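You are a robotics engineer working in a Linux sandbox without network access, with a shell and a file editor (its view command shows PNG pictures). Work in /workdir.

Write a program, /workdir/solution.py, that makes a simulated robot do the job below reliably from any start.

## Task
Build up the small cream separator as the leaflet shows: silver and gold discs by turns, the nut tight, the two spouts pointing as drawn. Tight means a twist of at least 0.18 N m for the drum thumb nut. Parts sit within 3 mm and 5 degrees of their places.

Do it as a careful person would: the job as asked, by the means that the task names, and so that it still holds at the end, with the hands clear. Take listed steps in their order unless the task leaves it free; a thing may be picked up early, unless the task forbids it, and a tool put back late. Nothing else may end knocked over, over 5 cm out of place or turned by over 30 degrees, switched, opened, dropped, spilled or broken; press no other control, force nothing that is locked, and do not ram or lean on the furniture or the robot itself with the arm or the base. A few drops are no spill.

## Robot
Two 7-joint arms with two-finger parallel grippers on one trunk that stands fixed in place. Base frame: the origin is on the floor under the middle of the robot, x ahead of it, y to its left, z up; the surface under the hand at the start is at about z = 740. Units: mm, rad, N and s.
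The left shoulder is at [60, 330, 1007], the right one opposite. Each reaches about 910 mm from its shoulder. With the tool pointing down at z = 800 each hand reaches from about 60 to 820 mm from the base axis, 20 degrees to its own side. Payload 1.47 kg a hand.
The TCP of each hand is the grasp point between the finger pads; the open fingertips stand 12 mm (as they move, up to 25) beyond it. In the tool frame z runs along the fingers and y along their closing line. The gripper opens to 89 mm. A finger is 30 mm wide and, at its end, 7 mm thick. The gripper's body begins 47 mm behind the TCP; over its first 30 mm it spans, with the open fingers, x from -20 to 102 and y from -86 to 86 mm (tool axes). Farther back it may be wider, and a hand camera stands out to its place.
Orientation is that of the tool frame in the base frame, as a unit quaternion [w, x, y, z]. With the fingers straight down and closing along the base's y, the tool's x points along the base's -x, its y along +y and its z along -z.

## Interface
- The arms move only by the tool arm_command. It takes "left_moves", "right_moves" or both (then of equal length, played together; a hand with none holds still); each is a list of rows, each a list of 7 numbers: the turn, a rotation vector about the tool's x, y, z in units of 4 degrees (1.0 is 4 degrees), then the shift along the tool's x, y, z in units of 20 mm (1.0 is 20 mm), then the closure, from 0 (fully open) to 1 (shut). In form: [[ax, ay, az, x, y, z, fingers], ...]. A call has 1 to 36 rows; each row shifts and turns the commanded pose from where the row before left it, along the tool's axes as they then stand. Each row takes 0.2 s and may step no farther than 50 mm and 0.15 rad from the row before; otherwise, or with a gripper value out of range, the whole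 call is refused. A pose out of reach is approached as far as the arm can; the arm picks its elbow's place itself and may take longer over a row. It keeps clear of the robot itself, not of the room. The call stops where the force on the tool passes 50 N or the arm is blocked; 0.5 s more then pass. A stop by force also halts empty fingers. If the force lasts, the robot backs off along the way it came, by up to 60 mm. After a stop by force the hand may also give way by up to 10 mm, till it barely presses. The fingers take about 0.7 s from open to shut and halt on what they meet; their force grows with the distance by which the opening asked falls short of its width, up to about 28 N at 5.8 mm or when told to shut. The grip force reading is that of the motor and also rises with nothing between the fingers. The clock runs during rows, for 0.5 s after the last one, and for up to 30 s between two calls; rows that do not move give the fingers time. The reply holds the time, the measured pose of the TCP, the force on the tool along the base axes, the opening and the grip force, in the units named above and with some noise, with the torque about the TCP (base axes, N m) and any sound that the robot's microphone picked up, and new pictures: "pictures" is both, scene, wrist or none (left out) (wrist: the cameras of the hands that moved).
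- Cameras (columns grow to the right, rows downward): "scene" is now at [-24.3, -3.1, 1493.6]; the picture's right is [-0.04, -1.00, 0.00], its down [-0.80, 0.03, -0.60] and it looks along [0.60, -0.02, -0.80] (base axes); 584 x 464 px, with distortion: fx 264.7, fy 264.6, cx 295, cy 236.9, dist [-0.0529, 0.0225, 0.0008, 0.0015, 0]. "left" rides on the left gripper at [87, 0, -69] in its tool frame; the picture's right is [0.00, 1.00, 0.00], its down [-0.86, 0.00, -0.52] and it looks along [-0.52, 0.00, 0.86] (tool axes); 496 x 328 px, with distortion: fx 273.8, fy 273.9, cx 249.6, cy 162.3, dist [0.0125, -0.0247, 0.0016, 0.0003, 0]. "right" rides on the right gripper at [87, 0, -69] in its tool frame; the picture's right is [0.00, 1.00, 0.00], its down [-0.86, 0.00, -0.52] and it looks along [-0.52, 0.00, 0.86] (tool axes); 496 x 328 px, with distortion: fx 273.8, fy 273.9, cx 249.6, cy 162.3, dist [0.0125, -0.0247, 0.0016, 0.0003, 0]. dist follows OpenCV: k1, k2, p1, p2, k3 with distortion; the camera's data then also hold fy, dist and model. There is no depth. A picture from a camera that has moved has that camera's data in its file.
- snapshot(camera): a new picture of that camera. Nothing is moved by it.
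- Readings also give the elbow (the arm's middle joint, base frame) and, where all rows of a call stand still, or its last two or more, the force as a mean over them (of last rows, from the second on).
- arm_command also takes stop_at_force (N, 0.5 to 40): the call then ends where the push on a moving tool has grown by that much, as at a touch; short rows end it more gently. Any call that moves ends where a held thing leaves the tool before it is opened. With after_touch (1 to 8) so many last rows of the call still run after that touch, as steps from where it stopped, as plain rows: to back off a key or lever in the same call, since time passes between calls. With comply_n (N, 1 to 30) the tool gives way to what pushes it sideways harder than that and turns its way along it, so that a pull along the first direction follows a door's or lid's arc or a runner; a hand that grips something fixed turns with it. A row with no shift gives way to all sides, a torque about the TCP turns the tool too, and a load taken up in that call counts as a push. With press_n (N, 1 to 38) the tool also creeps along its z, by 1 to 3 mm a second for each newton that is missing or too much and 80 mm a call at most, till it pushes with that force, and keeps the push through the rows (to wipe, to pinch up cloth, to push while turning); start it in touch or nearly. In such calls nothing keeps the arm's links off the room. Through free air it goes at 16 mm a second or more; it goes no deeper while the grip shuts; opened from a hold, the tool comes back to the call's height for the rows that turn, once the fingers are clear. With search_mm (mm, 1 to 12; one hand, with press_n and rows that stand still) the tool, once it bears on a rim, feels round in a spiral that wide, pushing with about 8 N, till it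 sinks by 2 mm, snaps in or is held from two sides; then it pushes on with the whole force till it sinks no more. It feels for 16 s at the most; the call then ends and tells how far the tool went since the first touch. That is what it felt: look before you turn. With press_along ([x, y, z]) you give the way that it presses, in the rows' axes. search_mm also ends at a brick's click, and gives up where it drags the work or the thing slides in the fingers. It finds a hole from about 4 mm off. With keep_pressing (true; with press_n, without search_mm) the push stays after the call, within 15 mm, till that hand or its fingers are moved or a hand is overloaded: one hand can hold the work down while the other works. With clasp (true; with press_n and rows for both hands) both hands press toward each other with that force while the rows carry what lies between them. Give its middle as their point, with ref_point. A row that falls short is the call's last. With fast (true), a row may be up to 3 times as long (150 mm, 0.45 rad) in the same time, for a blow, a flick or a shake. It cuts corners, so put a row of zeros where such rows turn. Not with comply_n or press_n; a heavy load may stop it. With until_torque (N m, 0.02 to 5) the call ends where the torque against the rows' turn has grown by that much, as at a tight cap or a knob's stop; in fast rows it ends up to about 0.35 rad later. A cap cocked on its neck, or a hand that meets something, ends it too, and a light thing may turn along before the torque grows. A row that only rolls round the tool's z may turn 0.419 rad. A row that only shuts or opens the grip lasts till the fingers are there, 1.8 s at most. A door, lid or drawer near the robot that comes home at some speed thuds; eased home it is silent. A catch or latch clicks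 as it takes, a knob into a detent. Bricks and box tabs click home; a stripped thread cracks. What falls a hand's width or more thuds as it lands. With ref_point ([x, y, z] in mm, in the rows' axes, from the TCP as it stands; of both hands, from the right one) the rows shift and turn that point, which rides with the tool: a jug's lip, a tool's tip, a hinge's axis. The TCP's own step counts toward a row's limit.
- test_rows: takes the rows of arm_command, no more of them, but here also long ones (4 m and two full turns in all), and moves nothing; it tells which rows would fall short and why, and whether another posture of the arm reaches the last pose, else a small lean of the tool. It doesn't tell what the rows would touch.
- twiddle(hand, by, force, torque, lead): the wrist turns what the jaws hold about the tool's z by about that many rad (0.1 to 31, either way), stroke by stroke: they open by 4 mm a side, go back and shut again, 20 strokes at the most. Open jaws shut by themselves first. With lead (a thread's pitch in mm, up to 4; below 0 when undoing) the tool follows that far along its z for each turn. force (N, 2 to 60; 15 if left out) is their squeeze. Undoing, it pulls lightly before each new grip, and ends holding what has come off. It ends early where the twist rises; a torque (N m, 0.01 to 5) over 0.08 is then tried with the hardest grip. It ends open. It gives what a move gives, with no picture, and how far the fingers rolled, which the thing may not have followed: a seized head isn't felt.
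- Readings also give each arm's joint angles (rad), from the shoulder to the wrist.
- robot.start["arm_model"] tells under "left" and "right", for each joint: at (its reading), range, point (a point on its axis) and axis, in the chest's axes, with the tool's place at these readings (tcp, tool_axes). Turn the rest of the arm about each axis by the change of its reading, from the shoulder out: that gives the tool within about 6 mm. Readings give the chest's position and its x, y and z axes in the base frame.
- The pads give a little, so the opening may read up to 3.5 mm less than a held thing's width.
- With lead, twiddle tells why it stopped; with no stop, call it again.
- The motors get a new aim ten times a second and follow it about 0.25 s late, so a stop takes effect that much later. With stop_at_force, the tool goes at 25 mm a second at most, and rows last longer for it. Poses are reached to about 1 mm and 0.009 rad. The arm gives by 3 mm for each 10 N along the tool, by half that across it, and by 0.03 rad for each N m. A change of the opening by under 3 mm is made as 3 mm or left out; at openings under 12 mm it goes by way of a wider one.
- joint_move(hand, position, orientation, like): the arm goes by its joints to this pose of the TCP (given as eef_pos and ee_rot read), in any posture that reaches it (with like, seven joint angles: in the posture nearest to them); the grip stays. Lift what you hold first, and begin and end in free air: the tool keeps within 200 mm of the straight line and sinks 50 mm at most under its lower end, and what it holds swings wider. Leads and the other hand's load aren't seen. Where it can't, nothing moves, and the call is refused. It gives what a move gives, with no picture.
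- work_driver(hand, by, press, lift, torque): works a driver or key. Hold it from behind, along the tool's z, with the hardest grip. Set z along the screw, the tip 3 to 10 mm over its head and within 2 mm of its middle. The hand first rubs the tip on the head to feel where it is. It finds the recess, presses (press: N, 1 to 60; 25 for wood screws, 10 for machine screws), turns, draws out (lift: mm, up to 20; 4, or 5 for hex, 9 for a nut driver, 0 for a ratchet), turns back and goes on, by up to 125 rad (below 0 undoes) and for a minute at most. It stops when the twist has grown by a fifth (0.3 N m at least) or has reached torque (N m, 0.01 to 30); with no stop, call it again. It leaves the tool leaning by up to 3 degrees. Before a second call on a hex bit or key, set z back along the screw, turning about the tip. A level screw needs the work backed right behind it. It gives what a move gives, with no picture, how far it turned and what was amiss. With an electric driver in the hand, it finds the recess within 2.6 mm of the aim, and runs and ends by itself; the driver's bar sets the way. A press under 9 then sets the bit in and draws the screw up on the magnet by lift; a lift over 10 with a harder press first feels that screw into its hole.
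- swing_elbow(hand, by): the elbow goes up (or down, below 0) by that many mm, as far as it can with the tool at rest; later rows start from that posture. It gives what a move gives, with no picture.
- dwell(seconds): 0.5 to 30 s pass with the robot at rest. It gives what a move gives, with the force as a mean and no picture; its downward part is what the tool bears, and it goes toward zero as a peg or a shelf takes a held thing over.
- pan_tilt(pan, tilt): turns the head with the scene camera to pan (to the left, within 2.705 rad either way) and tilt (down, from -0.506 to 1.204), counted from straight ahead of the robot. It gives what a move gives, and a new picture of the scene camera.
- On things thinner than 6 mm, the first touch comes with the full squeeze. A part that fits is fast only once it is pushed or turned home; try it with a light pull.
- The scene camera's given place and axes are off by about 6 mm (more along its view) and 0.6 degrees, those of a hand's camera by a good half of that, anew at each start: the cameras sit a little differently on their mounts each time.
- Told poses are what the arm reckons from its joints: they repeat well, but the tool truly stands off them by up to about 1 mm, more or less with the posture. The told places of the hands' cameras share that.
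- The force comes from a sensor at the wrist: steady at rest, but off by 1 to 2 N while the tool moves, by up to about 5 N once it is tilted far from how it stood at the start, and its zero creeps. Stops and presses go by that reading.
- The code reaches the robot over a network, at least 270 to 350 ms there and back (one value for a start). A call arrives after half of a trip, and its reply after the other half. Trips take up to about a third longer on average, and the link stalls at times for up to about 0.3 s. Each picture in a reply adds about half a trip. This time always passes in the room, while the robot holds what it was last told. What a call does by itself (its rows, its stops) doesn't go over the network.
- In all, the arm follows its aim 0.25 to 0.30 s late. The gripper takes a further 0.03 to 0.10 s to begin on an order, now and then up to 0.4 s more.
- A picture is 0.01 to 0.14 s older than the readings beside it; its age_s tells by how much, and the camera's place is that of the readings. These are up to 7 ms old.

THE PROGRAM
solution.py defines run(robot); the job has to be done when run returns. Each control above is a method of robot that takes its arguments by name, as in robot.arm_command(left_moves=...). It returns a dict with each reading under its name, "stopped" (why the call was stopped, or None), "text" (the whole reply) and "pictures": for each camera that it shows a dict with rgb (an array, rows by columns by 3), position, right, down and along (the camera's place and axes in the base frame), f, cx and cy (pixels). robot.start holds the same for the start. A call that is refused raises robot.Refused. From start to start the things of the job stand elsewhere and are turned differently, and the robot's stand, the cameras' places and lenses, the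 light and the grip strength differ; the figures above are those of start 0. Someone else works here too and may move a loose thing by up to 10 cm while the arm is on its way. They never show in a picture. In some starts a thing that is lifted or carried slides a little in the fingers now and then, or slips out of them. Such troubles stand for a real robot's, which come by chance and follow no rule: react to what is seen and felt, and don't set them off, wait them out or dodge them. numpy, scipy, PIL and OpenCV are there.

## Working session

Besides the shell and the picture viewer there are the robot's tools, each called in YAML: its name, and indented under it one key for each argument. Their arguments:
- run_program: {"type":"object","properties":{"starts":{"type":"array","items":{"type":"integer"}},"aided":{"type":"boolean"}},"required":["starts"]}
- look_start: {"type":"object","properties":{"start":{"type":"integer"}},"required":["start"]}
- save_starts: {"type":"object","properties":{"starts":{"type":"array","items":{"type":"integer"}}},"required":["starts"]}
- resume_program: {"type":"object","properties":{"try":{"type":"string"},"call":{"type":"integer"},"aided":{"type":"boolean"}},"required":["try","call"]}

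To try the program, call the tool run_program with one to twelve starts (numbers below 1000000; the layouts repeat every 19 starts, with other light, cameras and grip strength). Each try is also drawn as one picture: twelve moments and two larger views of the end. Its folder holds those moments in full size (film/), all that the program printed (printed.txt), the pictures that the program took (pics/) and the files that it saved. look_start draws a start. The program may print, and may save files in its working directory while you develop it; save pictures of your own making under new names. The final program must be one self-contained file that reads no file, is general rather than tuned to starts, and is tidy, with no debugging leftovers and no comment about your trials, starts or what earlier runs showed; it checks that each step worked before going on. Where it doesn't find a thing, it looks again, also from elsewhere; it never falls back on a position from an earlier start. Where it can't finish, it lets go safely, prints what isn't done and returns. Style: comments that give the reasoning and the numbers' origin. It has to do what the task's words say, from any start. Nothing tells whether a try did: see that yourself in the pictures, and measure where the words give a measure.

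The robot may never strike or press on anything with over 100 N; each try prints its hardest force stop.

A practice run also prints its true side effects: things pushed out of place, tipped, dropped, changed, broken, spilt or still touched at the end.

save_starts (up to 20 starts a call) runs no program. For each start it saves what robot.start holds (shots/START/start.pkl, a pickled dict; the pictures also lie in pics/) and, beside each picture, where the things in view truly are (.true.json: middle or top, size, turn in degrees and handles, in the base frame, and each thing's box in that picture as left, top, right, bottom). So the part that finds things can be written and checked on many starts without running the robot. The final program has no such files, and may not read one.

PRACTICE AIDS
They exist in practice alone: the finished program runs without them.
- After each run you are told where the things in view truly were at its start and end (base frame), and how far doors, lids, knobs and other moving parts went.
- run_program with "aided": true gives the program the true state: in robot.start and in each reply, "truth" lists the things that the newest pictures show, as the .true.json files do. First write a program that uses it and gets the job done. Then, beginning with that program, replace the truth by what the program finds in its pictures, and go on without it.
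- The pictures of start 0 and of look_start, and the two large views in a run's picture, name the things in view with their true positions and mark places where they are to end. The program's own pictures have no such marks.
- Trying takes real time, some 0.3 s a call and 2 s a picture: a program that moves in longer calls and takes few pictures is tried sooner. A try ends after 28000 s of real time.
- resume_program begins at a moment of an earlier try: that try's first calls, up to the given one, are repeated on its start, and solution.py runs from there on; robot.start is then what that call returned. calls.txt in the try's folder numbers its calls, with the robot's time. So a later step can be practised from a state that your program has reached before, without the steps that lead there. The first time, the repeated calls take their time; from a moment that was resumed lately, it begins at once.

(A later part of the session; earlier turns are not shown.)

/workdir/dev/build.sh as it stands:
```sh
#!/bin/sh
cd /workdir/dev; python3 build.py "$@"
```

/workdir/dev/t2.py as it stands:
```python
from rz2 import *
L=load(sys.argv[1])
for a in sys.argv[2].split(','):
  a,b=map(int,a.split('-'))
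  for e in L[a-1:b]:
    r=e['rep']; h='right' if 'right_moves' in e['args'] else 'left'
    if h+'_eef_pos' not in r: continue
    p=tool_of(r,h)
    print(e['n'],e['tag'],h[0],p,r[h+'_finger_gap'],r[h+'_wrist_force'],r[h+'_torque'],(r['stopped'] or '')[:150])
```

```bash
cd /workdir; cut -c1-170 runs/025_start19/dbg.txt | grep -v -E "held|touch"
```

```text
[0] ===== silver left [377.08 257.95 781.56 -32.43 -40.     0.  ] [660.   320.   785.   -60.96  62.     0.  ] 0
[1] look silver [-0.66  0.6   0.18] 0.98 1.0
[3] down 0.93 0.61
[4] gap 54.3 16.6 [ 0.1 -0.1  0.1]
[4] shut [-2.09  0.57  0.  ] 0.64 0.05
[8] swung [ 0.4   0.5   0.7  -0.09 -0.26  0.25] 54.3 102.21
[10] search ['silver'] [660. 320. 740.] 0
[11]   strays silver [([656.0, 324.0, 748.0], 0.92), ([474.0, 64.0, 748.0], 0.75), ([480.0, 103.0, 748.0], 0.69)]
[13]   measure silver [656.66 324.36 749.67] tip 178.43 low 1.07 0.82
[13] ===== gold left [437.29 428.44 781.55  14.61 -40.     0.  ] [ 560.   -260.    785.     -4.72   62.      0.  ] 0
[13] unwind [-46.58  41.42  68.98  94.82 -40.22  72.42 -89.9 ] [ 239.   446.9 1214.1]
[16] look gold [-0.79 -0.09  0.11] 0.93 0.9
[18] down 0.81 0.71
[19] gap 55.5 22.5 [-0.5  0.2  0. ]
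[19] shut [-1.45 -1.8   0.  ] 0.53 0.07
[23] swung [ 3.    0.4   1.9   0.78  0.17 -0.57] 55.5 102.05
[25] search ['gold'] [ 560. -260.  740.] 0
[28]   strays gold [([552.0, -265.0, 748.0], 1.0), ([533.0, -107.0, 748.0], 0.92), ([678.0, 7.0, 748.0], 0.59)]
[31]   measure gold [ 550.06 -264.53  748.78] tip 178.01 low 0.08 0.83
[31] ===== silver left [656.5  334.45 767.49 -90.    65.     0.  ] [620.   240.   768.03 -84.14 -30.     0.  ] 46.17
[33] look silver [ 0.29 -0.7   0.92] 0.61 1.0
[35] down 0.57 1.29
[36] gap 56.1 21.7 [-1.5 -0.1 -1. ]
[36] shut [-1.03 -1.02 -0.  ] 0.56 0.29
[40] swung [-0.17  1.32  0.91 -0.38  0.11 -0.22] 56.1 84.06
[41] rolled [-0.1  -0.2  -1.23 -0.38  0.11 -0.22] 55.5 [ 0.3 -1.5  2.4] [41.88]
[43] search ['silver'] [620. 240. 740.] 0
[44]   strays silver [([617.0, 249.0, 748.0], 0.98), ([638.0, -50.0, 748.0], 0.53), ([470.0, 43.0, 748.0], 0.65)]
[47]   measure silver [616.33 248.35 748.68] tip 0.33 low 0.27 0.97
[47] ===== silver left [616.29 248.38 763.09  30.     0.     0.  ] [549.74   0.66 883.25 -33.93   0.     0.  ] -1053.15
[48] look silver [-0.11 -0.05 -0.13] 0.99 0.98
[52] down 0.91 0.84
[53] gap 55.5 21.1 [-1.7 -0.1  7.3]
[54] stays down
[56] ===== silver left [616.18 248.32 763.09 -53.     0.     0.  ] [549.74   0.66 883.25 -33.93   0.     0.  ] -1053.55
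[57] look silver [-0.13  0.82 -0.05] 0.99 0.96
[61] down 0.96 0.84
[62] gap 55.5 20.5 [-1.7 -0.2  7.3]
[63] stays down
[65] ===== silver left [616.05 249.14 763.09 -46.     0.     0.  ] [549.74   0.66 883.25 -33.93   0.     0.  ] -1054.24
[66] look silver [ 0.8   0.37 -0.08] 1.0 0.96
[70] down 0.93 0.84
[71] gap 55.2 21.1 [-1.8 -0.4  7. ]
[72] stays down
[74] ===== silver left [616.85 249.51 763.09 -39.     0.     0.  ] [549.74   0.66 883.25 -33.93   0.     0.  ] -1054.94
[75] look silver [ 1.05  0.94 -0.03] 1.0 0.95
[79] down 0.93 0.84
[80] gap 54.0 15.9 [-1.2 -0.2  7.2]
[81] shut [1.   1.29 0.  ] 0.97 0.11
[87] placed -0.07 [-0.1  0.  -0.1] 54.0
[90] check silver [ 0.    0.01 -1.18] tip 0.59 0.93 1.0
[90] ===== gold right [ 545.61 -256.77  768.43  -60.     60.      0.  ] [400.    80.   767.77  50.31 -25.     0.  ] 53.59
[93] look gold [ 0.08 -0.07  0.8 ] 0.71 1.0
[95] down 0.7 1.25
[96] gap 54.3 17.2 [ 0.5 -0.4  0.4]
[96] shut [0.6  0.07 0.  ] 0.64 0.13
[100] swung [ 1.48 -0.24 -1.74 -0.24 -0.02 -0.05] 54.3 93.03
[101] rolled [ 1.8   0.9  -1.17 -0.23 -0.12  0.  ] 54.0 [-1.3 -1.2  7.6] [38.94]
[103] search ['gold'] [400.  80. 740.] 0
[105]   strays gold [([391.0, 71.0, 748.0], 1.0), ([490.0, 278.0, 748.0], 0.68), ([428.0, 325.0, 748.0], 0.54)]
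[108]   measure gold [390.27  71.29 748.71] tip 1.13 low -0.09 0.96
[108] ===== gold left [390.11  71.32 763.09 -39.     0.     0.  ] [549.74   0.66 883.25 -33.93   0.     0.  ] -1057.33
[109] look gold [ 0.21  0.11 -0.08] 1.0 0.9
[113] down 0.97 0.84
[114] gap 54.9 16.2 [-0.9  0.4  9.9]
[115] shut [ 0.88  0.24 -0.  ] 0.96 0.09
[121] placed 0.43 [-0.2 -0.2  0. ] 54.9
[124] check gold [-0.   -0.   -0.47] tip 0.71 0.92 0.82
[124] ===== silver left [484.14 314.3  777.07  -2.13   0.     0.  ] [549.74   0.66 876.25 -33.93   0.     0.  ] -56.86
[125] look silver [ 0.08  0.11 -0.01] 0.99 1.0
[127] down 0.99 0.82
[128] gap 54.3 16.6 [ 0.5 -0.1  0.1]
[128] shut [-0.37  0.64  0.  ] 0.95 0.14
[134] placed 0.12 [ 0.4 -0.3  0. ] 54.3
[137] check silver [-0.   -0.01 -0.63] tip 0.74 0.96 1.0
```

```bash
cd /workdir/dev; cp p*_*.py bak/; ./build.sh inject=0.4
```

```text
(no output)
```

run_program:
  starts: [20,22,24,27,29,30]
  aided: true

```text
start 20: the program ran to its end; ended at 1723 s after 471 calls; force stops 0; side effects: none; picture: runs/026_start20/film.png
truly, at the start (base frame, mm): drum base middle [636.0, -55.0, 779.0], turned 158.0 degrees; cone disc middle [413.0, 195.0, 771.0], turned -96.0 degrees; cone disc middle [335.0, 292.0, 771.0], turned -96.0 degrees; cone disc middle [316.0, 117.0, 771.0], turned -96.0 degrees; cone disc middle [403.0, 107.0, 771.0], turned -96.0 degrees; cone disc middle [325.0, 204.0, 771.0], turned -96.0 degrees; top disc middle [422.0, 282.0, 775.0], turned -96.0 degrees; drum hood middle [362.0, -87.0, 770.0], turned -31.0 degrees; milk spout middle [354.0, -312.0, 759.0], turned 140.0 degrees; cream spout middle [572.0, -277.0, 759.0], turned 118.0 degrees; float chamber middle [372.0, -524.0, 762.0],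 turned -131.0 degrees; float middle [615.0, -474.0, 752.0], turned -20.0 degrees; milk tank middle [659.0, 218.0, 794.0], turned -96.0 degrees; drum thumb nut middle [537.0, 39.0, 746.0], turned -44.0 degrees; peg board middle [369.0, 199.0, 760.0], turned -96.0 degrees; separator stand crank middle [602.0, -100.0, 781.0], turned to 0.0 degrees (shut 0.0, open 360.0)
truly, at the end (base frame, mm): cone disc middle [344.0, -187.0, 748.0], turned -27.0 degrees; milk spout middle [475.0, -77.0, 863.0], turned 136.0 degrees; cream spout middle [477.0, -125.0, 893.0], turned -134.0 degrees; float chamber middle [500.0, -101.0, 926.0], turned -82.0 degrees; milk tank middle [500.0, -100.0, 995.0], turned -130.0 degrees; separator stand crank middle [602.0, -100.0, 781.0], turned to -0.0 degrees (shut 0.0, open 360.0)
truly, parts that move: separator stand crank turns from 0 (shut) to 360 (open) degrees: 0 at the start, 0 to 0 on the way, -0 at the end
While clearing the hands: the left hand stopped short (out of reach).
While clearing the hands: the left hand stopped short (out of reach).
gave up gold
calls 471 cpu 181.3

start 22: the program ran to its end; ended at 90 s after 38 calls; force stops 0; side effects: none; picture: runs/026_start22/film.png
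truly, at the start (base frame, mm): drum base middle [524.0, -147.0, 779.0], turned -25.0 degrees; cone disc middle [581.0, 196.0, 771.0], turned -87.0 degrees; cone disc middle [488.0, 279.0, 771.0], turned -87.0 degrees; cone disc middle [497.0, 103.0, 771.0], turned -87.0 degrees; cone disc middle [585.0, 108.0, 771.0], turned -87.0 degrees; cone disc middle [493.0, 191.0, 771.0], turned -87.0 degrees; top disc middle [576.0, 283.0, 775.0], turned -87.0 degrees; drum hood middle [486.0, -253.0, 770.0], turned 71.0 degrees; milk spout middle [511.0, -396.0, 759.0], turned -180.0 degrees; cream spout middle [730.0, -329.0, 759.0], turned -160.0 degrees; float chamber middle [489.0, -544.0, 762.0], turned 171.0 degrees; float middle [784.0, -461.0, 752.0], turned -84.0 degrees; milk tank middle [908.0, 171.0, 794.0], turned 68.0 degrees; drum thumb nut middle [546.0, -26.0, 746.0], turned -127.0 degrees; peg board middle [537.0, 193.0, 760.0], turned -87.0 degrees
truly, at the end (base frame, mm): drum base middle [524.0, -147.0, 779.0], turned -25.0 degrees; cone disc middle [581.0, 196.0, 771.0], turned -87.0 degrees; cone disc middle [488.0, 279.0, 771.0], turned -87.0 degrees; cone disc middle [497.0, 103.0, 771.0], turned -87.0 degrees; cone disc middle [585.0, 108.0, 771.0], turned -87.0 degrees; cone disc middle [493.0, 191.0, 771.0], turned -87.0 degrees; top disc middle [576.0, 283.0, 775.0], turned -87.0 degrees; drum hood middle [486.0, -253.0, 770.0], turned 71.0 degrees; milk spout middle [511.0, -396.0, 759.0], turned -180.0 degrees; cream spout middle [730.0, -329.0, 759.0], turned -160.0 degrees; float chamber middle [489.0, -544.0, 762.0], turned 171.0 degrees; float middle [784.0, -461.0, 752.0], turned -84.0 degrees; milk tank middle [908.0, 171.0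, 794.0], turned 68.0 degrees; drum thumb nut middle [546.0, -26.0, 746.0], turned -127.0 degrees; separator stand crank middle [752.0, -100.0, 781.0], turned to 0.0 degrees (shut 0.0, open 360.0); peg board middle [537.0, 193.0, 760.0], turned -87.0 degrees
truly, parts that move: separator stand crank turns from 0 (shut) to 360 (open) degrees: 0 at the start, 0 to 0 on the way, 0 at the end
While clearing the hands: the right hand stopped short (out of reach).
While clearing the hands: the right hand stopped short (out of reach).
While clearing the hands: the right hand stopped short (out of reach).
While clearing the hands: the right hand stopped short (out of reach).
While clearing the hands: the right hand stopped short (out of reach).
While clearing the hands: the right hand stopped short (out of reach).
s), stack=[_b(b) for b in r.stack], loose=[_b(b) for b in r.loose],
                                                                ~~~~~~~~~~~^^^
KeyError: <<run_path>.Hand object at 0x7f06eac86ba0>

calls 38 cpu 2.6

start 24: the program ran to its end; ended at 3349 s after 631 calls; force stops 0; side effects: none; picture: runs/026_start24/film.png
truly, at the start (base frame, mm): drum base middle [423.0, -84.0, 779.0], turned -87.0 degrees; cone disc middle [558.0, 109.0, 771.0], turned -96.0 degrees; cone disc middle [479.0, 205.0, 771.0], turned -96.0 degrees; cone disc middle [462.0, 30.0, 771.0], turned -96.0 degrees; cone disc middle [549.0, 21.0, 771.0], turned -96.0 degrees; cone disc middle [470.0, 118.0, 771.0], turned -96.0 degrees; top disc middle [567.0, 196.0, 775.0], turned -96.0 degrees; drum hood middle [448.0, -221.0, 770.0], turned -5.0 degrees; milk spout middle [465.0, -398.0, 759.0], turned -51.0 degrees; cream spout middle [690.0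, -317.0, 759.0], turned -73.0 degrees; float chamber middle [501.0, -635.0, 762.0], turned 64.0 degrees; milk tank middle [758.0, 204.0, 794.0], turned 126.0 degrees; drum thumb nut middle [784.0, -68.0, 746.0], turned 78.0 degrees; peg board middle [514.0, 113.0, 760.0], turned -96.0 degrees
truly, at the end (base frame, mm): drum base middle [598.0, -156.0, 876.0], turned -90.0 degrees; cone disc middle [608.0, -111.0, 847.0], turned 100.0 degrees; drum hood middle [597.0, -156.0, 875.0], turned 18.0 degrees; milk spout middle [432.0, -253.0, 759.0], turned 41.0 degrees; cream spout middle [690.0, -317.0, 759.0], turned -73.0 degrees; float chamber middle [501.0, -635.0, 762.0], turned 64.0 degrees; float middle [710.0, -473.0, 752.0], turned 58.0 degrees; milk tank middle [758.0, 204.0, 794.0], turned 126.0 degrees; drum thumb nut middle [596.0, -161.0, 911.0], turned 169.0 degrees
truly, parts that move: separator stand crank turns from 0 (shut) to 360 (open) degrees: 0 at the start, 0 to 0 on the way, 0 at the end
While clearing the hands: the left hand stopped short (out of reach).
gave up silver
gave up milk
calls 631 cpu 950.1

start 27: the program ran to its end; ended at 2558 s after 727 calls; force stops 0; side effects: none; picture: runs/026_start27/film.png
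truly, at the start (base frame, mm): drum base middle [734.0, -29.0, 779.0], turned 73.0 degrees; cone disc middle [505.0, 100.0, 771.0], turned -92.0 degrees; cone disc middle [420.0, 191.0, 771.0], turned -92.0 degrees; cone disc middle [414.0, 15.0, 771.0], turned -92.0 degrees; cone disc middle [502.0, 12.0, 771.0], turned -92.0 degrees; cone disc middle [417.0, 103.0, 771.0], turned -92.0 degrees; top disc middle [508.0, 188.0, 775.0], turned -92.0 degrees; drum hood middle [486.0, -93.0, 770.0], turned 38.0 degrees; milk spout middle [517.0, -273.0, 759.0], turned -67.0 degrees; cream spout middle [709.0, -299.0, 759.0], turned -114.0 degrees; float chamber middle [532.0, -549.0, 762.0], turned -162.0 degrees; float middle [723.0, -524.0, 752.0], turned 165.0 degrees; milk tank middle [715.0, 322.0, 794.0], turned -180.0 degrees; drum thumb nut middle [607.0, 30.0, 746.0], turned 74.0 degrees; peg board middle [461.0, 101.0, 760.0], turned -92.0 degrees
truly, at the end (base frame, mm): cone disc middle [725.0, 14.0, 748.0], turned 80.0 degrees; milk spout middle [577.0, -75.0, 863.0], turned 134.0 degrees; cream spout middle [577.0, -124.0, 893.0], turned -134.0 degrees; float chamber middle [600.0, -100.0, 926.0], turned -122.0 degrees; milk tank middle [600.0, -99.0, 995.0], turned 143.0 degrees
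truly, parts that move: separator stand crank turns from 0 (shut) to 360 (open) degrees: 0 at the start, 0 to 0 on the way, 0 at the end
gave up silver
calls 726 cpu 327.3

start 29: the program ran to its end; ended at 1387 s after 363 calls; force stops 0; side effects: none; picture: runs/026_start29/film.png
truly, at the start (base frame, mm): drum base middle [380.0, -14.0, 779.0], turned -18.0 degrees; cone disc middle [473.0, 194.0, 771.0], turned -93.0 degrees; cone disc middle [390.0, 287.0, 771.0], turned -93.0 degrees; cone disc middle [380.0, 111.0, 771.0], turned -93.0 degrees; cone disc middle [468.0, 106.0, 771.0], turned -93.0 degrees; cone disc middle [385.0, 199.0, 771.0], turned -93.0 degrees; top disc middle [478.0, 281.0, 775.0], turned -93.0 degrees; drum hood middle [379.0, -141.0, 770.0], turned -19.0 degrees; milk spout middle [389.0, -303.0, 759.0], turned 77.0 degrees; cream spout middle [557.0, -358.0, 759.0], turned 96.0 degrees; float chamber middle [541.0, -562.0, 762.0], turned -152.0 degrees; float middle [706.0, -70.0, 752.0], turned 78.0 degrees; milk tank middle [736.0, 130.0, 794.0], turned 76.0 degrees; drum thumb nut middle [568.0, -169.0, 746.0], turned -50.0 degrees; separator stand crank middle [602.0, -100.0, 781.0], turned to 0.0 degrees (shut 0.0, open 360.0); peg board middle [429.0, 196.0, 760.0], turned -93.0 degrees
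truly, at the end (base frame, mm): cone disc middle [433.0, 123.0, 760.0], turned -101.0 degrees; milk spout middle [476.0, -77.0, 863.0], turned 135.0 degrees; cream spout middle [477.0, -123.0, 893.0], turned -135.0 degrees; float chamber middle [500.0, -99.0, 926.0], turned -89.0 degrees; float middle [500.0, -101.0, 935.0], turned 92.0 degrees; milk tank middle [501.0, -100.0, 995.0], turned 45.0 degrees; drum thumb nut middle [498.0, -224.0, 746.0], turned -34.0 degrees; separator stand crank middle [602.0, -100.0, 781.0], turned to 0.0 degrees (shut 0.0, open 360.0)
truly, parts that move: separator stand crank turns from 0 (shut) to 360 (open) degrees: 0 at the start, 0 to 0 on the way, 0 at the end
gave up nut
calls 363 cpu 221.3

start 30: the program ran to its end; ended at 1553 s after 395 calls; force stops 0; side effects: none; picture: runs/026_start30/film.png
truly, at the start (base frame, mm): drum base middle [354.0, -26.0, 779.0], turned -128.0 degrees; cone disc middle [363.0, 280.0, 771.0], turned -80.0 degrees; cone disc middle [261.0, 351.0, 771.0], turned -80.0 degrees; cone disc middle [292.0, 178.0, 771.0], turned -80.0 degrees; cone disc middle [379.0, 193.0, 771.0], turned -80.0 degrees; cone disc middle [277.0, 264.0, 771.0], turned -80.0 degrees; top disc middle [347.0, 367.0, 775.0], turned -80.0 degrees; drum hood middle [518.0, 137.0, 770.0], turned 128.0 degrees; milk spout middle [278.0, -221.0, 759.0], turned -104.0 degrees; cream spout middle [476.0, -241.0, 759.0], turned 13.0 degrees; float chamber middle [343.0, -487.0, 762.0], turned -9.0 degrees; float middle [567.0, -444.0, 752.0], turned 133.0 degrees; milk tank middle [694.0, 204.0, 794.0], turned -98.0 degrees; drum thumb nut middle [388.0, 57.0, 746.0], turned -107.0 degrees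; separator stand crank middle [552.0, -50.0, 781.0], turned to 0.0 degrees (shut 0.0, open 360.0); peg board middle [320.0, 272.0, 760.0], turned -80.0 degrees
truly, at the end (base frame, mm): milk spout middle [427.0, -26.0, 863.0], turned 135.0 degrees; cream spout middle [426.0, -72.0, 893.0], turned -136.0 degrees; float chamber middle [449.0, -50.0, 926.0], turned 86.0 degrees; milk tank middle [450.0, -50.0, 995.0], turned -130.0 degrees; separator stand crank middle [552.0, -50.0, 781.0], turned to 0.0 degrees (shut 0.0, open 360.0)
truly, parts that move: separator stand crank turns from 0 (shut) to 360 (open) degrees: 0 at the start, 0 to 0 on the way, 0 at the end
calls 395 cpu 200.9
```

```bash
cd /workdir; for d in runs/026_*; do echo == $d; grep -E "INJECT|TROUBLE|GAVE|measure|swung|rolled|Error" $d/dbg.txt | grep -v "injected slip" | cut -c1-130; done
```

```text
== runs/026_start20
[34] INJECT base 7
[43]   measure base [670.51 -41.35 779.27] tip 0.33 low 0.18 0.79
[76] INJECT gold 4
[89]   measure gold [431.61  56.03 756.11] tip 14.42 low 1.19 0.94
[99] swung [ 0.6   0.4  -1.5   0.15  0.14 -0.01] 54.9 14.63
[105]   measure gold [ 499.65 -400.78  748.16] tip 0.12 low -0.14 0.96
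[128]   TEXT arm_command ['stopped in row 11 (right hand): the held thing left the tool; the commanded pose is now the measured on
[145]   TEXT arm_command ['stopped in row 10 (right hand): the held thing left the tool; the commanded pose is now the measured on
[162]   TEXT arm_command ['stopped in row 8 (right hand): the held thing left the tool; the commanded pose is now the measured one
[171]   TEXT arm_command ['stopped in row 8 (right hand): the held thing left the tool; the commanded pose is now the measured one
[190]   TEXT arm_command ['stopped in row 1 (right hand): the held thing left the tool; the commanded pose is now the measured one
[190] TROUBLE the right hand stopped short (stopped in row 1 (right hand): the held thing left the tool; the commanded pose is now
[199]   measure gold [ 501.59 -402.81  748.22] tip 0.91 low -0.47 0.96
[206]   TEXT arm_command ['stopped in row 10 (right hand): the held thing left the tool; the commanded pose is now the measured on
[242] INJECT gold 13
[251]   measure gold [ 542.71 -227.61  748.41] tip 100.31 low -17.92 0.64
[253]   measure gold [588.2   40.72 748.99] tip 0.32 low 0.59 0.89
[272]   TEXT arm_command ['heard: thud', 'stopped in row 14 (right hand): the held thing left the tool; the commanded pose is now 
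[272] TROUBLE the right hand stopped short (stopped in row 14 (right hand): the held thing left the tool; the commanded pose is no
[283]   measure gold [ 545.57 -224.87  764.68] tip 100.37 low -1.65 0.74
[286] TROUBLE the gold disc is not where it was
[295]   measure gold [ 546.75 -227.03  745.95] tip 89.08 low -22.18 0.76
[297]   measure gold [407.62  82.05 759.37] tip 66.73 low -9.6 0.56
[300]   measure gold [ 345.14 -186.98  748.63] tip 178.96 low 0.15 0.87
[302] TROUBLE the left hand stopped short (out of reach)
[309] TROUBLE the left hand stopped short (out of reach)
[315] TROUBLE the left hand stopped short (out of reach)
[318] GAVE UP gold
[408] INJECT cream 2
[418]   measure cream [ 608.26 -306.83  758.71] tip 0.55 low -0.8 0.96
== runs/026_start22
[10] TROUBLE the right hand stopped short (out of reach)
[15] TROUBLE the right hand stopped short (out of reach)
[20] TROUBLE the right hand stopped short (out of reach)
[25] TROUBLE the right hand stopped short (out of reach)
[30] TROUBLE the right hand stopped short (out of reach)
[35] TROUBLE the right hand stopped short (out of reach)
    (_dev if INJECT or STATE or PREP else _run)(Spy(robot))
KeyError: <<run_path>.Hand object at 0x7f06eac86ba0>
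== runs/026_start24
[33] INJECT base 4
[43]   measure base [438.51 -89.08 780.25] tip 0.2 low 1.23 0.8
[88] INJECT silver 7
[101]   measure silver [649.3  -47.03 749.12] tip 1.16 low 0.31 0.84
[135] INJECT silver 2
[148]   measure silver [648.39 -46.81 749.31] tip 1.26 low 0.45 0.89
[151] TROUBLE the fingers met something over the silver disc
[160]   measure silver [648.43 -46.55 749.06] tip 0.85 low 0.4 0.86
[163] TROUBLE the fingers met something over the silver disc
[172]   measure silver [648.15 -46.68 749.32] tip 1.21 low 0.48 0.82
[181]   TEXT arm_command ['stopped in row 13 (right hand): the held thing left the tool; the commanded pose is now the measured on
[181] TROUBLE the right hand stopped short (stopped in row 13 (right hand): the held thing left the tool; the commanded pose is no
[192]   measure silver [ 493.81 -456.01  746.81] tip 128.89 low -10.71 0.56
[194]   measure silver [606.68 -99.3  864.25] tip 140.23 low 109.6 0.75
[196] TROUBLE the silver disc is not where it was
[204]   measure silver [ 694.93 -157.38  798.26] tip 108.75 low 33.91 0.38
[208]   measure silver [354.19 -95.56 755.73] tip 130.96 low -0.98 0.25
[211]   measure silver [352.9   24.59 794.54] tip 90.45 low 26.6 0.32
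[213]   measure silver [607.24 -92.38 879.51] tip 92.13 low 111.78 0.41
[216]   measure silver [ 508.63 -426.35  751.17] tip 80.19 low -17.83 0.51
[218]   measure silver [ 660.35 -140.36  765.06] tip 118.68 low 3.73 0.34
[223]   measure silver [269.37 263.58 787.7 ] tip 110.1 low 23.73 0.37
[227] TROUBLE the left hand stopped short (out of reach)
[230] GAVE UP silver
[267] TROUBLE the drum hood does not sit right
[275]   measure hood [ 497.75 -448.57  772.82] tip 125.71 low 2.48 0.39
[277]   measure hood [ 597.09 -143.96  876.14] tip 15.5 low 98.46 0.5
[280]   measure hood [ 356.42 -148.47  783.22] tip 90.0 low 9.42 0.24
[283]   measure hood [ 287.69 -146.94  773.94] tip 128.6 low 2.88 0.22
[287]   measure hood [252.42 268.03 785.17] tip 61.43 low 1.3 0.27
[294]   measure hood [ 262.15 -198.37  792.28] tip 56.86 low 7.73 0.21
[298]   measure hood [ 301.45 -333.96  766.9 ] tip 88.44 low -7.7 0.26
[306]   measure hood [263.37 -36.88 776.74] tip 88.89 low 2.37 0.31
[314]   measure hood [ 467.49 -361.84  751.73] tip 121.89 low -17.89 0.34
[317]   measure hood [ 346.62 -408.57  775.25] tip 133.83 low 3.18 0.22
[317] TROUBLE the drum hood was not found
[325]   measure hood [ 488.79 -448.34  768.53] tip 137.88 low -4.26 0.4
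[328]   measure hood [ 597.38 -150.62  873.95] tip 2.21 low 102.93 0.88
[331] TROUBLE the fingers met something over the drum hood
[339]   measure hood [ 489.71 -439.79  772.7 ] tip 126.48 low 2.16 0.36
[341]   measure hood [ 597.27 -151.08  874.79] tip 2.39 low 103.66 0.82
[359] INJECT nut 6
[369]   measure nut [657.24 -16.22 746.9 ] tip 2.25 low -0.11 0.93
[404] INJECT milk 14
[413]   measure milk [ 344.01 -168.24  788.35] tip 106.23 low -11.3 0.25
[425]   measure milk [ 406.32 -268.84  762.02] tip 2.88 low 0.38 0.57
[439]   TEXT arm_command ['the right tool went since the first touch: [1.8, -0.3, -5.8]', 'stopped in row 3 (right hand): it sank 
[445]   TEXT arm_command ['the right tool went since the first touch: [0.1, -2.6, -6.4]', 'stopped in row 3 (right hand): it sank 
[447] TROUBLE the milk spout does not go down into its place
[460]   measure milk [ 403.93 -269.64  752.84] tip 12.32 low -17.06 0.47
[472]   measure milk [ 407.92 -271.24  761.41] tip 0.5 low 1.94 0.77
[486]   TEXT arm_command ['the right tool went since the first touch: [2.1, 2.8, -10.1]', 'stopped in row 3 (right hand): it sank 
[492]   TEXT arm_command ['the right tool went since the first touch: [-1.4, -2.4, -5.7]', 'stopped in row 3 (right hand): it sank
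[494] TROUBLE the milk spout does not go down into its place
[515]   measure milk [ 408.76 -272.19  761.24] tip 0.65 low 1.63 0.75
[529]   TEXT arm_command ['the right tool went since the first touch: [0.8, -2.1, -14.6]', 'stopped in row 3 (right hand): it sank
[535]   TEXT arm_command ['the right tool went since the first touch: [-0.1, -3.4, -17.6]', 'stopped in row 3 (right hand): it san
[537] TROUBLE the milk spout does not go down into its place
[558]   measure milk [ 409.25 -272.21  760.97] tip 0.98 low 1.07 0.73
[572]   TEXT arm_command ['the right tool went since the first touch: [1.6, -4.1, -9.1]', 'stopped in row 3 (right hand): it sank 
[578]   TEXT arm_command ['the right tool went since the first touch: [0.7, -3.6, -17.5]', 'stopped in row 3 (right hand): it sank
[580] TROUBLE the milk spout does not go down into its place
[601]   measure milk [ 408.68 -274.28  761.36] tip 0.73 low 1.69 0.75
[615]   TEXT arm_command ['the right tool went since the first touch: [-0.3, -5.0, -20.6]', 'stopped in row 3 (right hand): it san
[621]   TEXT arm_command ['the right tool went since the first touch: [2.0, -5.1, -9.6]', 'stopped in row 3 (right hand): it sank 
[623] TROUBLE the milk spout does not go down into its place
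[631] GAVE UP milk
== runs/026_start27
[33]   TEXT arm_command ['stopped in row 10 (right hand): the held thing left the tool; the commanded pose is now the measured one
[33] TROUBLE the right hand stopped short (stopped in row 10 (right hand): the held thing left the tool; the commanded pose is now
[44]   measure base [752.36 -25.3  777.44] tip 0.22 low -1.59 0.98
[51]   TEXT arm_command ['stopped in row 8 (right hand): the held thing left the tool; the commanded pose is now the measured one'
[51] TROUBLE the right hand stopped short (stopped in row 8 (right hand): the held thing left the tool; the commanded pose is now 
[63]   measure base [666.56  75.31 758.57] tip 111.84 low -1.18 0.59
[72] swung [-0.3  -0.5   4.06 -0.23 -0.03  0.01] 66.8 26.94
[78]   measure base [711.55 131.48 779.9 ] tip 0.15 low 0.91 0.86
[101]   TEXT arm_command ['heard: thud', 'stopped in row 6 (right hand): the held thing left the tool; the commanded pose is now t
[101] TROUBLE the right hand stopped short (stopped in row 6 (right hand): the held thing left the tool; the commanded pose is now
[110]   measure silver [441.92 -48.07 754.52] tip 14.0 low -0.23 0.96
[141] INJECT silver 11
[153]   measure silver [448.48  -6.66 760.98] tip 179.04 low 12.51 0.84
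[163] swung [ 0.2  -0.1  -0.88  0.08  0.04 -0.32] 54.0 13.85
[169]   measure silver [659.86 175.64 748.82] tip 0.87 low 0.15 0.94
[179] swung [-0.4   0.28 -0.32 -0.02 -0.42 -0.14] 55.6 80.56
[180] rolled [ 0.3   0.   -1.67 -0.03 -0.53 -0.16] 55.6 [1.4 0.6 4.1] [46.1]
[188]   measure silver [725.91  14.92 747.66] tip 0.33 low -0.75 0.96
[189] TROUBLE joint_move was refused (it found no way there; nothing moved)
[199]   TEXT arm_command ['stopped in row 8 (left hand): the held thing left the tool; the commanded pose is now the measured one'
[232]   TEXT arm_command ['stopped in row 4 (left hand): the held thing left the tool; the commanded pose is now the measured one'
[241]   TEXT arm_command ['stopped in row 10 (left hand): the held thing left the tool; the commanded pose is now the measured one
[265]   TEXT arm_command ['stopped in row 2 (left hand): the held thing left the tool; the commanded pose is now the measured one'
[282]   TEXT arm_command ['stopped in row 9 (left hand): the held thing left the tool; the commanded pose is now the measured one'
[292] TROUBLE the silver disc does not come to stand where a hand can take it
[344]   TEXT arm_command ['stopped in row 8 (left hand): the held thing left the tool; the commanded pose is now the measured one'
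[360]   TEXT arm_command ['stopped in row 2 (left hand): the held thing left the tool; the commanded pose is now the measured one'
[368]   TEXT arm_command ['stopped in row 2 (left hand): the held thing left the tool; the commanded pose is now the measured one'
[377]   TEXT arm_command ['stopped in row 10 (left hand): the held thing left the tool; the commanded pose is now the measured one
[386]   TEXT arm_command ['stopped in row 8 (left hand): the held thing left the tool; the commanded pose is now the measured one'
[394]   TEXT arm_command ['stopped in row 2 (left hand): the held thing left the tool; the commanded pose is now the measured one'
[396] TROUBLE the silver disc does not come to stand where a hand can take it
[432]   TEXT arm_command ['stopped in row 6 (left hand): the held thing left the tool; the commanded pose is now the measured one'
[465]   TEXT arm_command ['stopped in row 10 (left hand): the held thing left the tool; the commanded pose is now the measured one
[525] TROUBLE no hand can take the silver disc
[533]   measure silver [725.72  14.78 748.77] tip 0.35 low 0.35 0.97
[533] TROUBLE no hand can take the silver disc
[541]   measure silver [725.69  14.72 749.08] tip 0.3 low 0.68 0.98
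[541] TROUBLE no hand can take the silver disc
[549]   measure silver [725.48  14.76 747.11] tip 0.37 low -1.32 0.97
[549] TROUBLE no hand can take the silver disc
[557]   measure silver [725.8   14.73 749.21] tip 0.11 low 0.91 0.97
[557] TROUBLE no hand can take the silver disc
[565]   measure silver [725.67  14.76 748.73] tip 0.14 low 0.41 0.97
[565] TROUBLE no hand can take the silver disc
[570] GAVE UP silver
[643] INJECT cream 3
[656]   measure cream [424.33  57.13 784.03] tip 57.34 low -11.1 0.4
[658]   measure cream [ 703.27 -249.48  758.78] tip 0.29 low -0.49 0.98
[677] INJECT chamber 8
[687]   measure chamber [ 638.6  -372.11  762.08] tip 0.33 low -0.73 0.99
== runs/026_start29
[33] INJECT base 4
[46]   measure base [388.97 -20.69 779.02] tip 0.07 low 0.08 0.91
[66] INJECT silver 9
[117] INJECT silver 4
[126]   measure silver [387.51 -60.35 748.8 ] tip 0.03 low 0.54 0.98
[164] INJECT hood 7
[177]   measure hood [ 381.61 -139.95  770.35] tip 0.22 low 0.48 1.0
[195] INJECT nut 12
[205]   measure nut [ 551.79 -300.12  752.23] tip 107.82 low -2.23 0.77
[205] TROUBLE no hand can take the thumb nut
[214]   measure nut [ 551.52 -303.5   750.43] tip 102.26 low -3.75 0.67
[214] TROUBLE no hand can take the thumb nut
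[223]   measure nut [ 555.57 -310.18  733.29] tip 90.22 low -19.84 0.67
[227]   measure nut [ 548.71 -301.14  761.3 ] tip 105.86 low 6.92 0.7
[227] TROUBLE no hand can take the thumb nut
[236]   measure nut [ 549.17 -300.11  761.03] tip 76.0 low 6.75 0.7
[236] TROUBLE no hand can take the thumb nut
[245]   measure nut [ 553.97 -305.22  745.37] tip 73.74 low -9.02 0.75
[248]   measure nut [ 551.4  -307.69  753.13] tip 77.76 low -1.05 0.73
[248] TROUBLE no hand can take the thumb nut
[253] GAVE UP nut
[285] INJECT chamber 13
[295]   measure chamber [ 506.1  -241.12  762.68] tip 0.36 low -0.15 0.98
[313] INJECT float 9
[322]   measure float [ 633.97 -181.09  751.94] tip 0.59 low -0.31 0.92
[341] INJECT tank 12
[350]   measure tank [623.72  19.76 794.15] tip 0.04 low 0.61 0.85
== runs/026_start30
[22] TROUBLE the left hand stopped short (out of reach)
[47] TROUBLE the left hand stopped short (out of reach)
[151] INJECT silver 8
[161]   measure silver [408.51 103.16 748.57] tip 0.33 low 0.16 0.98
[169]   TEXT arm_command ['stopped in row 11 (right hand): the held thing left the tool; the commanded pose is now the measured on
[196]   TEXT arm_command ['stopped in row 10 (right hand): the held thing left the tool; the commanded pose is now the measured on
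[205]   TEXT arm_command ['stopped in row 8 (right hand): the held thing left the tool; the commanded pose is now the measured one
[214]   TEXT arm_command ['stopped in row 8 (right hand): the held thing left the tool; the commanded pose is now the measured one
[248] TROUBLE the drum hood is not where it was
[299] INJECT milk 12
[308]   measure milk [157.2  -77.43 783.79] tip 106.99 low -15.89 0.37
[310]   measure milk [177.25   1.63 798.46] tip 122.75 low 0.6 0.26
[313]   measure milk [ 300.47 -128.89  758.09] tip 0.43 low -1.3 0.97
[346] INJECT chamber 16
[356]   measure chamber [ 554.38 -269.61  761.59] tip 0.26 low -1.15 0.97
```

```bash
cd /workdir; head -16 runs/026_start22/dbg.txt | cut -c1-330; grep -h -B2 SHORT runs/026_start30/dbg.txt runs/026_start20/dbg.txt runs/026_start24/dbg.txt | cut -c1-330|head -40; cd dev; python3 t2.py 26:22 4-12
```

```text
[3] scene [653.25 -90.33 739.94] 0.86 (array([ 906., -352.,  740.]), np.float64(1.0))
[10]   SHORT ['right hand out of reach, approached as far as the arm can: row 2 (row 2: the arm is stretched; short by 4.0 mm and 0.052 rad)']
[10] TROUBLE the right hand stopped short (out of reach)
[13]   SHORT ['right hand out of reach, approached as far as the arm can: row 2 (row 2: the arm is stretched; short by 7.0 mm and 0.0 rad)']
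[15]   SHORT ['right hand out of reach, approached as far as the arm can: row 6 (row 6: joint 7 at its end (1 is at the shoulder); short by 5.0 mm and 0.035 rad)']
[15] TROUBLE the right hand stopped short (out of reach)
[18]   SHORT ['right hand out of reach, approached as far as the arm can: row 1 (row 1: joint 7 at its end (1 is at the shoulder); short by 6.0 mm and 0.0 rad)']
[20]   SHORT ['right hand out of reach, approached as far as the arm can: row 6 (row 6: joint 7 at its end (1 is at the shoulder); short by 3.0 mm and 0.017 rad)']
[20] TROUBLE the right hand stopped short (out of reach)
[23]   SHORT ['right hand out of reach, approached as far as the arm can: row 1 (row 1: joint 7 at its end (1 is at the shoulder); short by 4.0 mm and 0.0 rad)']
[25]   SHORT ['right hand out of reach, approached as far as the arm can: row 7 (row 7: joint 7 at its end (1 is at the shoulder); short by 19.0 mm and 0.122 rad)']
[25] TROUBLE the right hand stopped short (out of reach)
[28]   SHORT ['right hand out of reach, approached as far as the arm can: row 1 (row 1: joint 7 at its end (1 is at the shoulder); short by 5.0 mm and 0.0 rad)']
[30]   SHORT ['right hand out of reach, approached as far as the arm can: row 7 (row 7: joint 7 at its end (1 is at the shoulder); short by 19.0 mm and 0.105 rad)']
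[30] TROUBLE the right hand stopped short (out of reach)
[33]   SHORT ['right hand out of reach, approached as far as the arm can: row 1 (row 1: joint 7 at its end (1 is at the shoulder); short by 6.0 mm and 0.0 rad)']
[3] scene [448.61 -50.56 740.06] 0.9 (array([ 663., -325.,  740.]), np.float64(8.0))
[10] cal right 6 [-0.88 -0.63  1.83] [-0.2  -0.14 -0.07] [450.55 -49.41 739.13] 0.9
[22]   SHORT ["left hand out of reach, approached as far as the arm can: row 15 (row 15: the arm would meet the robot's body; short by 2.0 mm and 0.052 rad)"]
[22] TROUBLE the left hand stopped short (out of reach)
[35] cal right 6 [-0.89 -0.49  1.92] [-0.17 -0.11 -0.1 ] [450.53 -49.44 739.06] 0.91
[47]   SHORT ["left hand out of reach, approached as far as the arm can: row 15 (row 15: the arm would meet the robot's body; short by 2.0 mm and 0.052 rad)"]
--
[300]   measure gold [ 345.14 -186.98  748.63] tip 178.96 low 0.15 0.87
[300] ===== gold left [ 335.14 -189.7   767.37   15.     65.      0.  ] [540.   120.   768.03 -83.64 -30.     0.  ] 54.69
[302]   SHORT ['left hand out of reach, approached as far as the arm can: row 22 (row 22: the arm would meet the other arm; short by 18.0 mm and 0.035 rad)']
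[302] TROUBLE the left hand stopped short (out of reach)
[308] ===== gold left [ 335.14 -189.7   767.37   15.     65.      0.  ] [540.   120.   768.03 -83.64 -30.     0.  ] 54.69
[309]   SHORT ['left hand out of reach, approached as far as the arm can: row 22 (row 22: the arm would meet the other arm; short by 27.0 mm and 0.035 rad)']
[309] TROUBLE the left hand stopped short (out of reach)
[311]   SHORT ['left hand out of reach, approached as far as the arm can: row 1 (row 1: the arm would meet the other arm; short by 10.0 mm and 0.0 rad)']
[312] ===== gold left [ 335.14 -189.7   767.37   15.     65.      0.  ] [540.   120.   768.03 -83.64 -30.     0.  ] 54.69
[312] unwind [ 35.01  29.11  50.08 115.51 -76.6   87.2  139.29] [ 178.   198.1 1247.2]
[315]   SHORT ['left hand out of reach, approached as far as the arm can: row 22 (row 22: the arm would meet the other arm; short by 27.0 mm and 0.035 rad)']
[315] TROUBLE the left hand stopped short (out of reach)
[317]   SHORT ['left hand out of reach, approached as far as the arm can: row 1 (row 1: the arm would meet the other arm; short by 5.0 mm and 0.0 rad)']
--
[224] search ['silver'] [380.  30. 740.] 60
[225]   strays silver [([257.0, 82.0, 748.0], 0.62), ([231.0, -179.0, 748.0], 0.86), ([335.0, -55.0, 748.0], 0.56)]
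[227]   SHORT ['left hand out of reach, approached as far as the arm can: row 5 (row 5: the arm would meet the other arm; short by 4.0 mm and 0.07 rad)']
[227] TROUBLE the left hand stopped short (out of reach)
[229]   SHORT ['left hand out of reach, approached as far as the arm can: row 1 (row 1: the arm would meet the other arm; short by 9.0 mm and 0.0 rad)']
4 cal r [ 617.5  -104.1  1096.3    22.22   30.86    0.09] 0.0 [-0.5, -0.9, 0.1] [0.11, -0.06, 0.05] 
5 cal r [611.4  -67.   914.4  -38.32  40.11   0.07] 0.0 [0.6, -1.3, -0.3] [0.13, 0.04, 0.06] 
6 cal r [ 654.   -102.9   930.5   -58.57   -0.06    0.1 ] 0.0 [0.1, 0.0, 0.0] [0.01, 0.02, 0.0] 
7 cal r [656.6  -95.9  930.2   21.45   0.23  -0.04] 0.0 [0.2, 0.0, 0.0] [0.0, 0.02, -0.01] 
8 cal r [ 593.7  -119.8   905.     21.3    49.96    0.12] 0.0 [-0.7, -1.3, 0.0] [0.14, -0.07, 0.11] 
9 cal r [ 643.4  -147.1   914.2    81.42   39.9     0.09] 0.0 [-1.2, 0.2, 0.2] [-0.02, -0.13, -0.12] 
10 cal r [ 643.4  -144.4   915.3    82.52   37.79    0.08] 0.0 [-1.0, 0.2, -0.3] [0.02, -0.12, -0.1] 
11 recover l [ 339.7   560.   1070.1    39.88    0.03   -0.25] 88.9 [0.0, -0.1, 0.1] [0.02, 0.0, 0.01] 
12 release r [ 643.3  -144.3   915.2    82.55   37.87   -0.01] 11.9 [-1.0, 0.3, 0.2] [-0.05, -0.11, -0.11] 
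```

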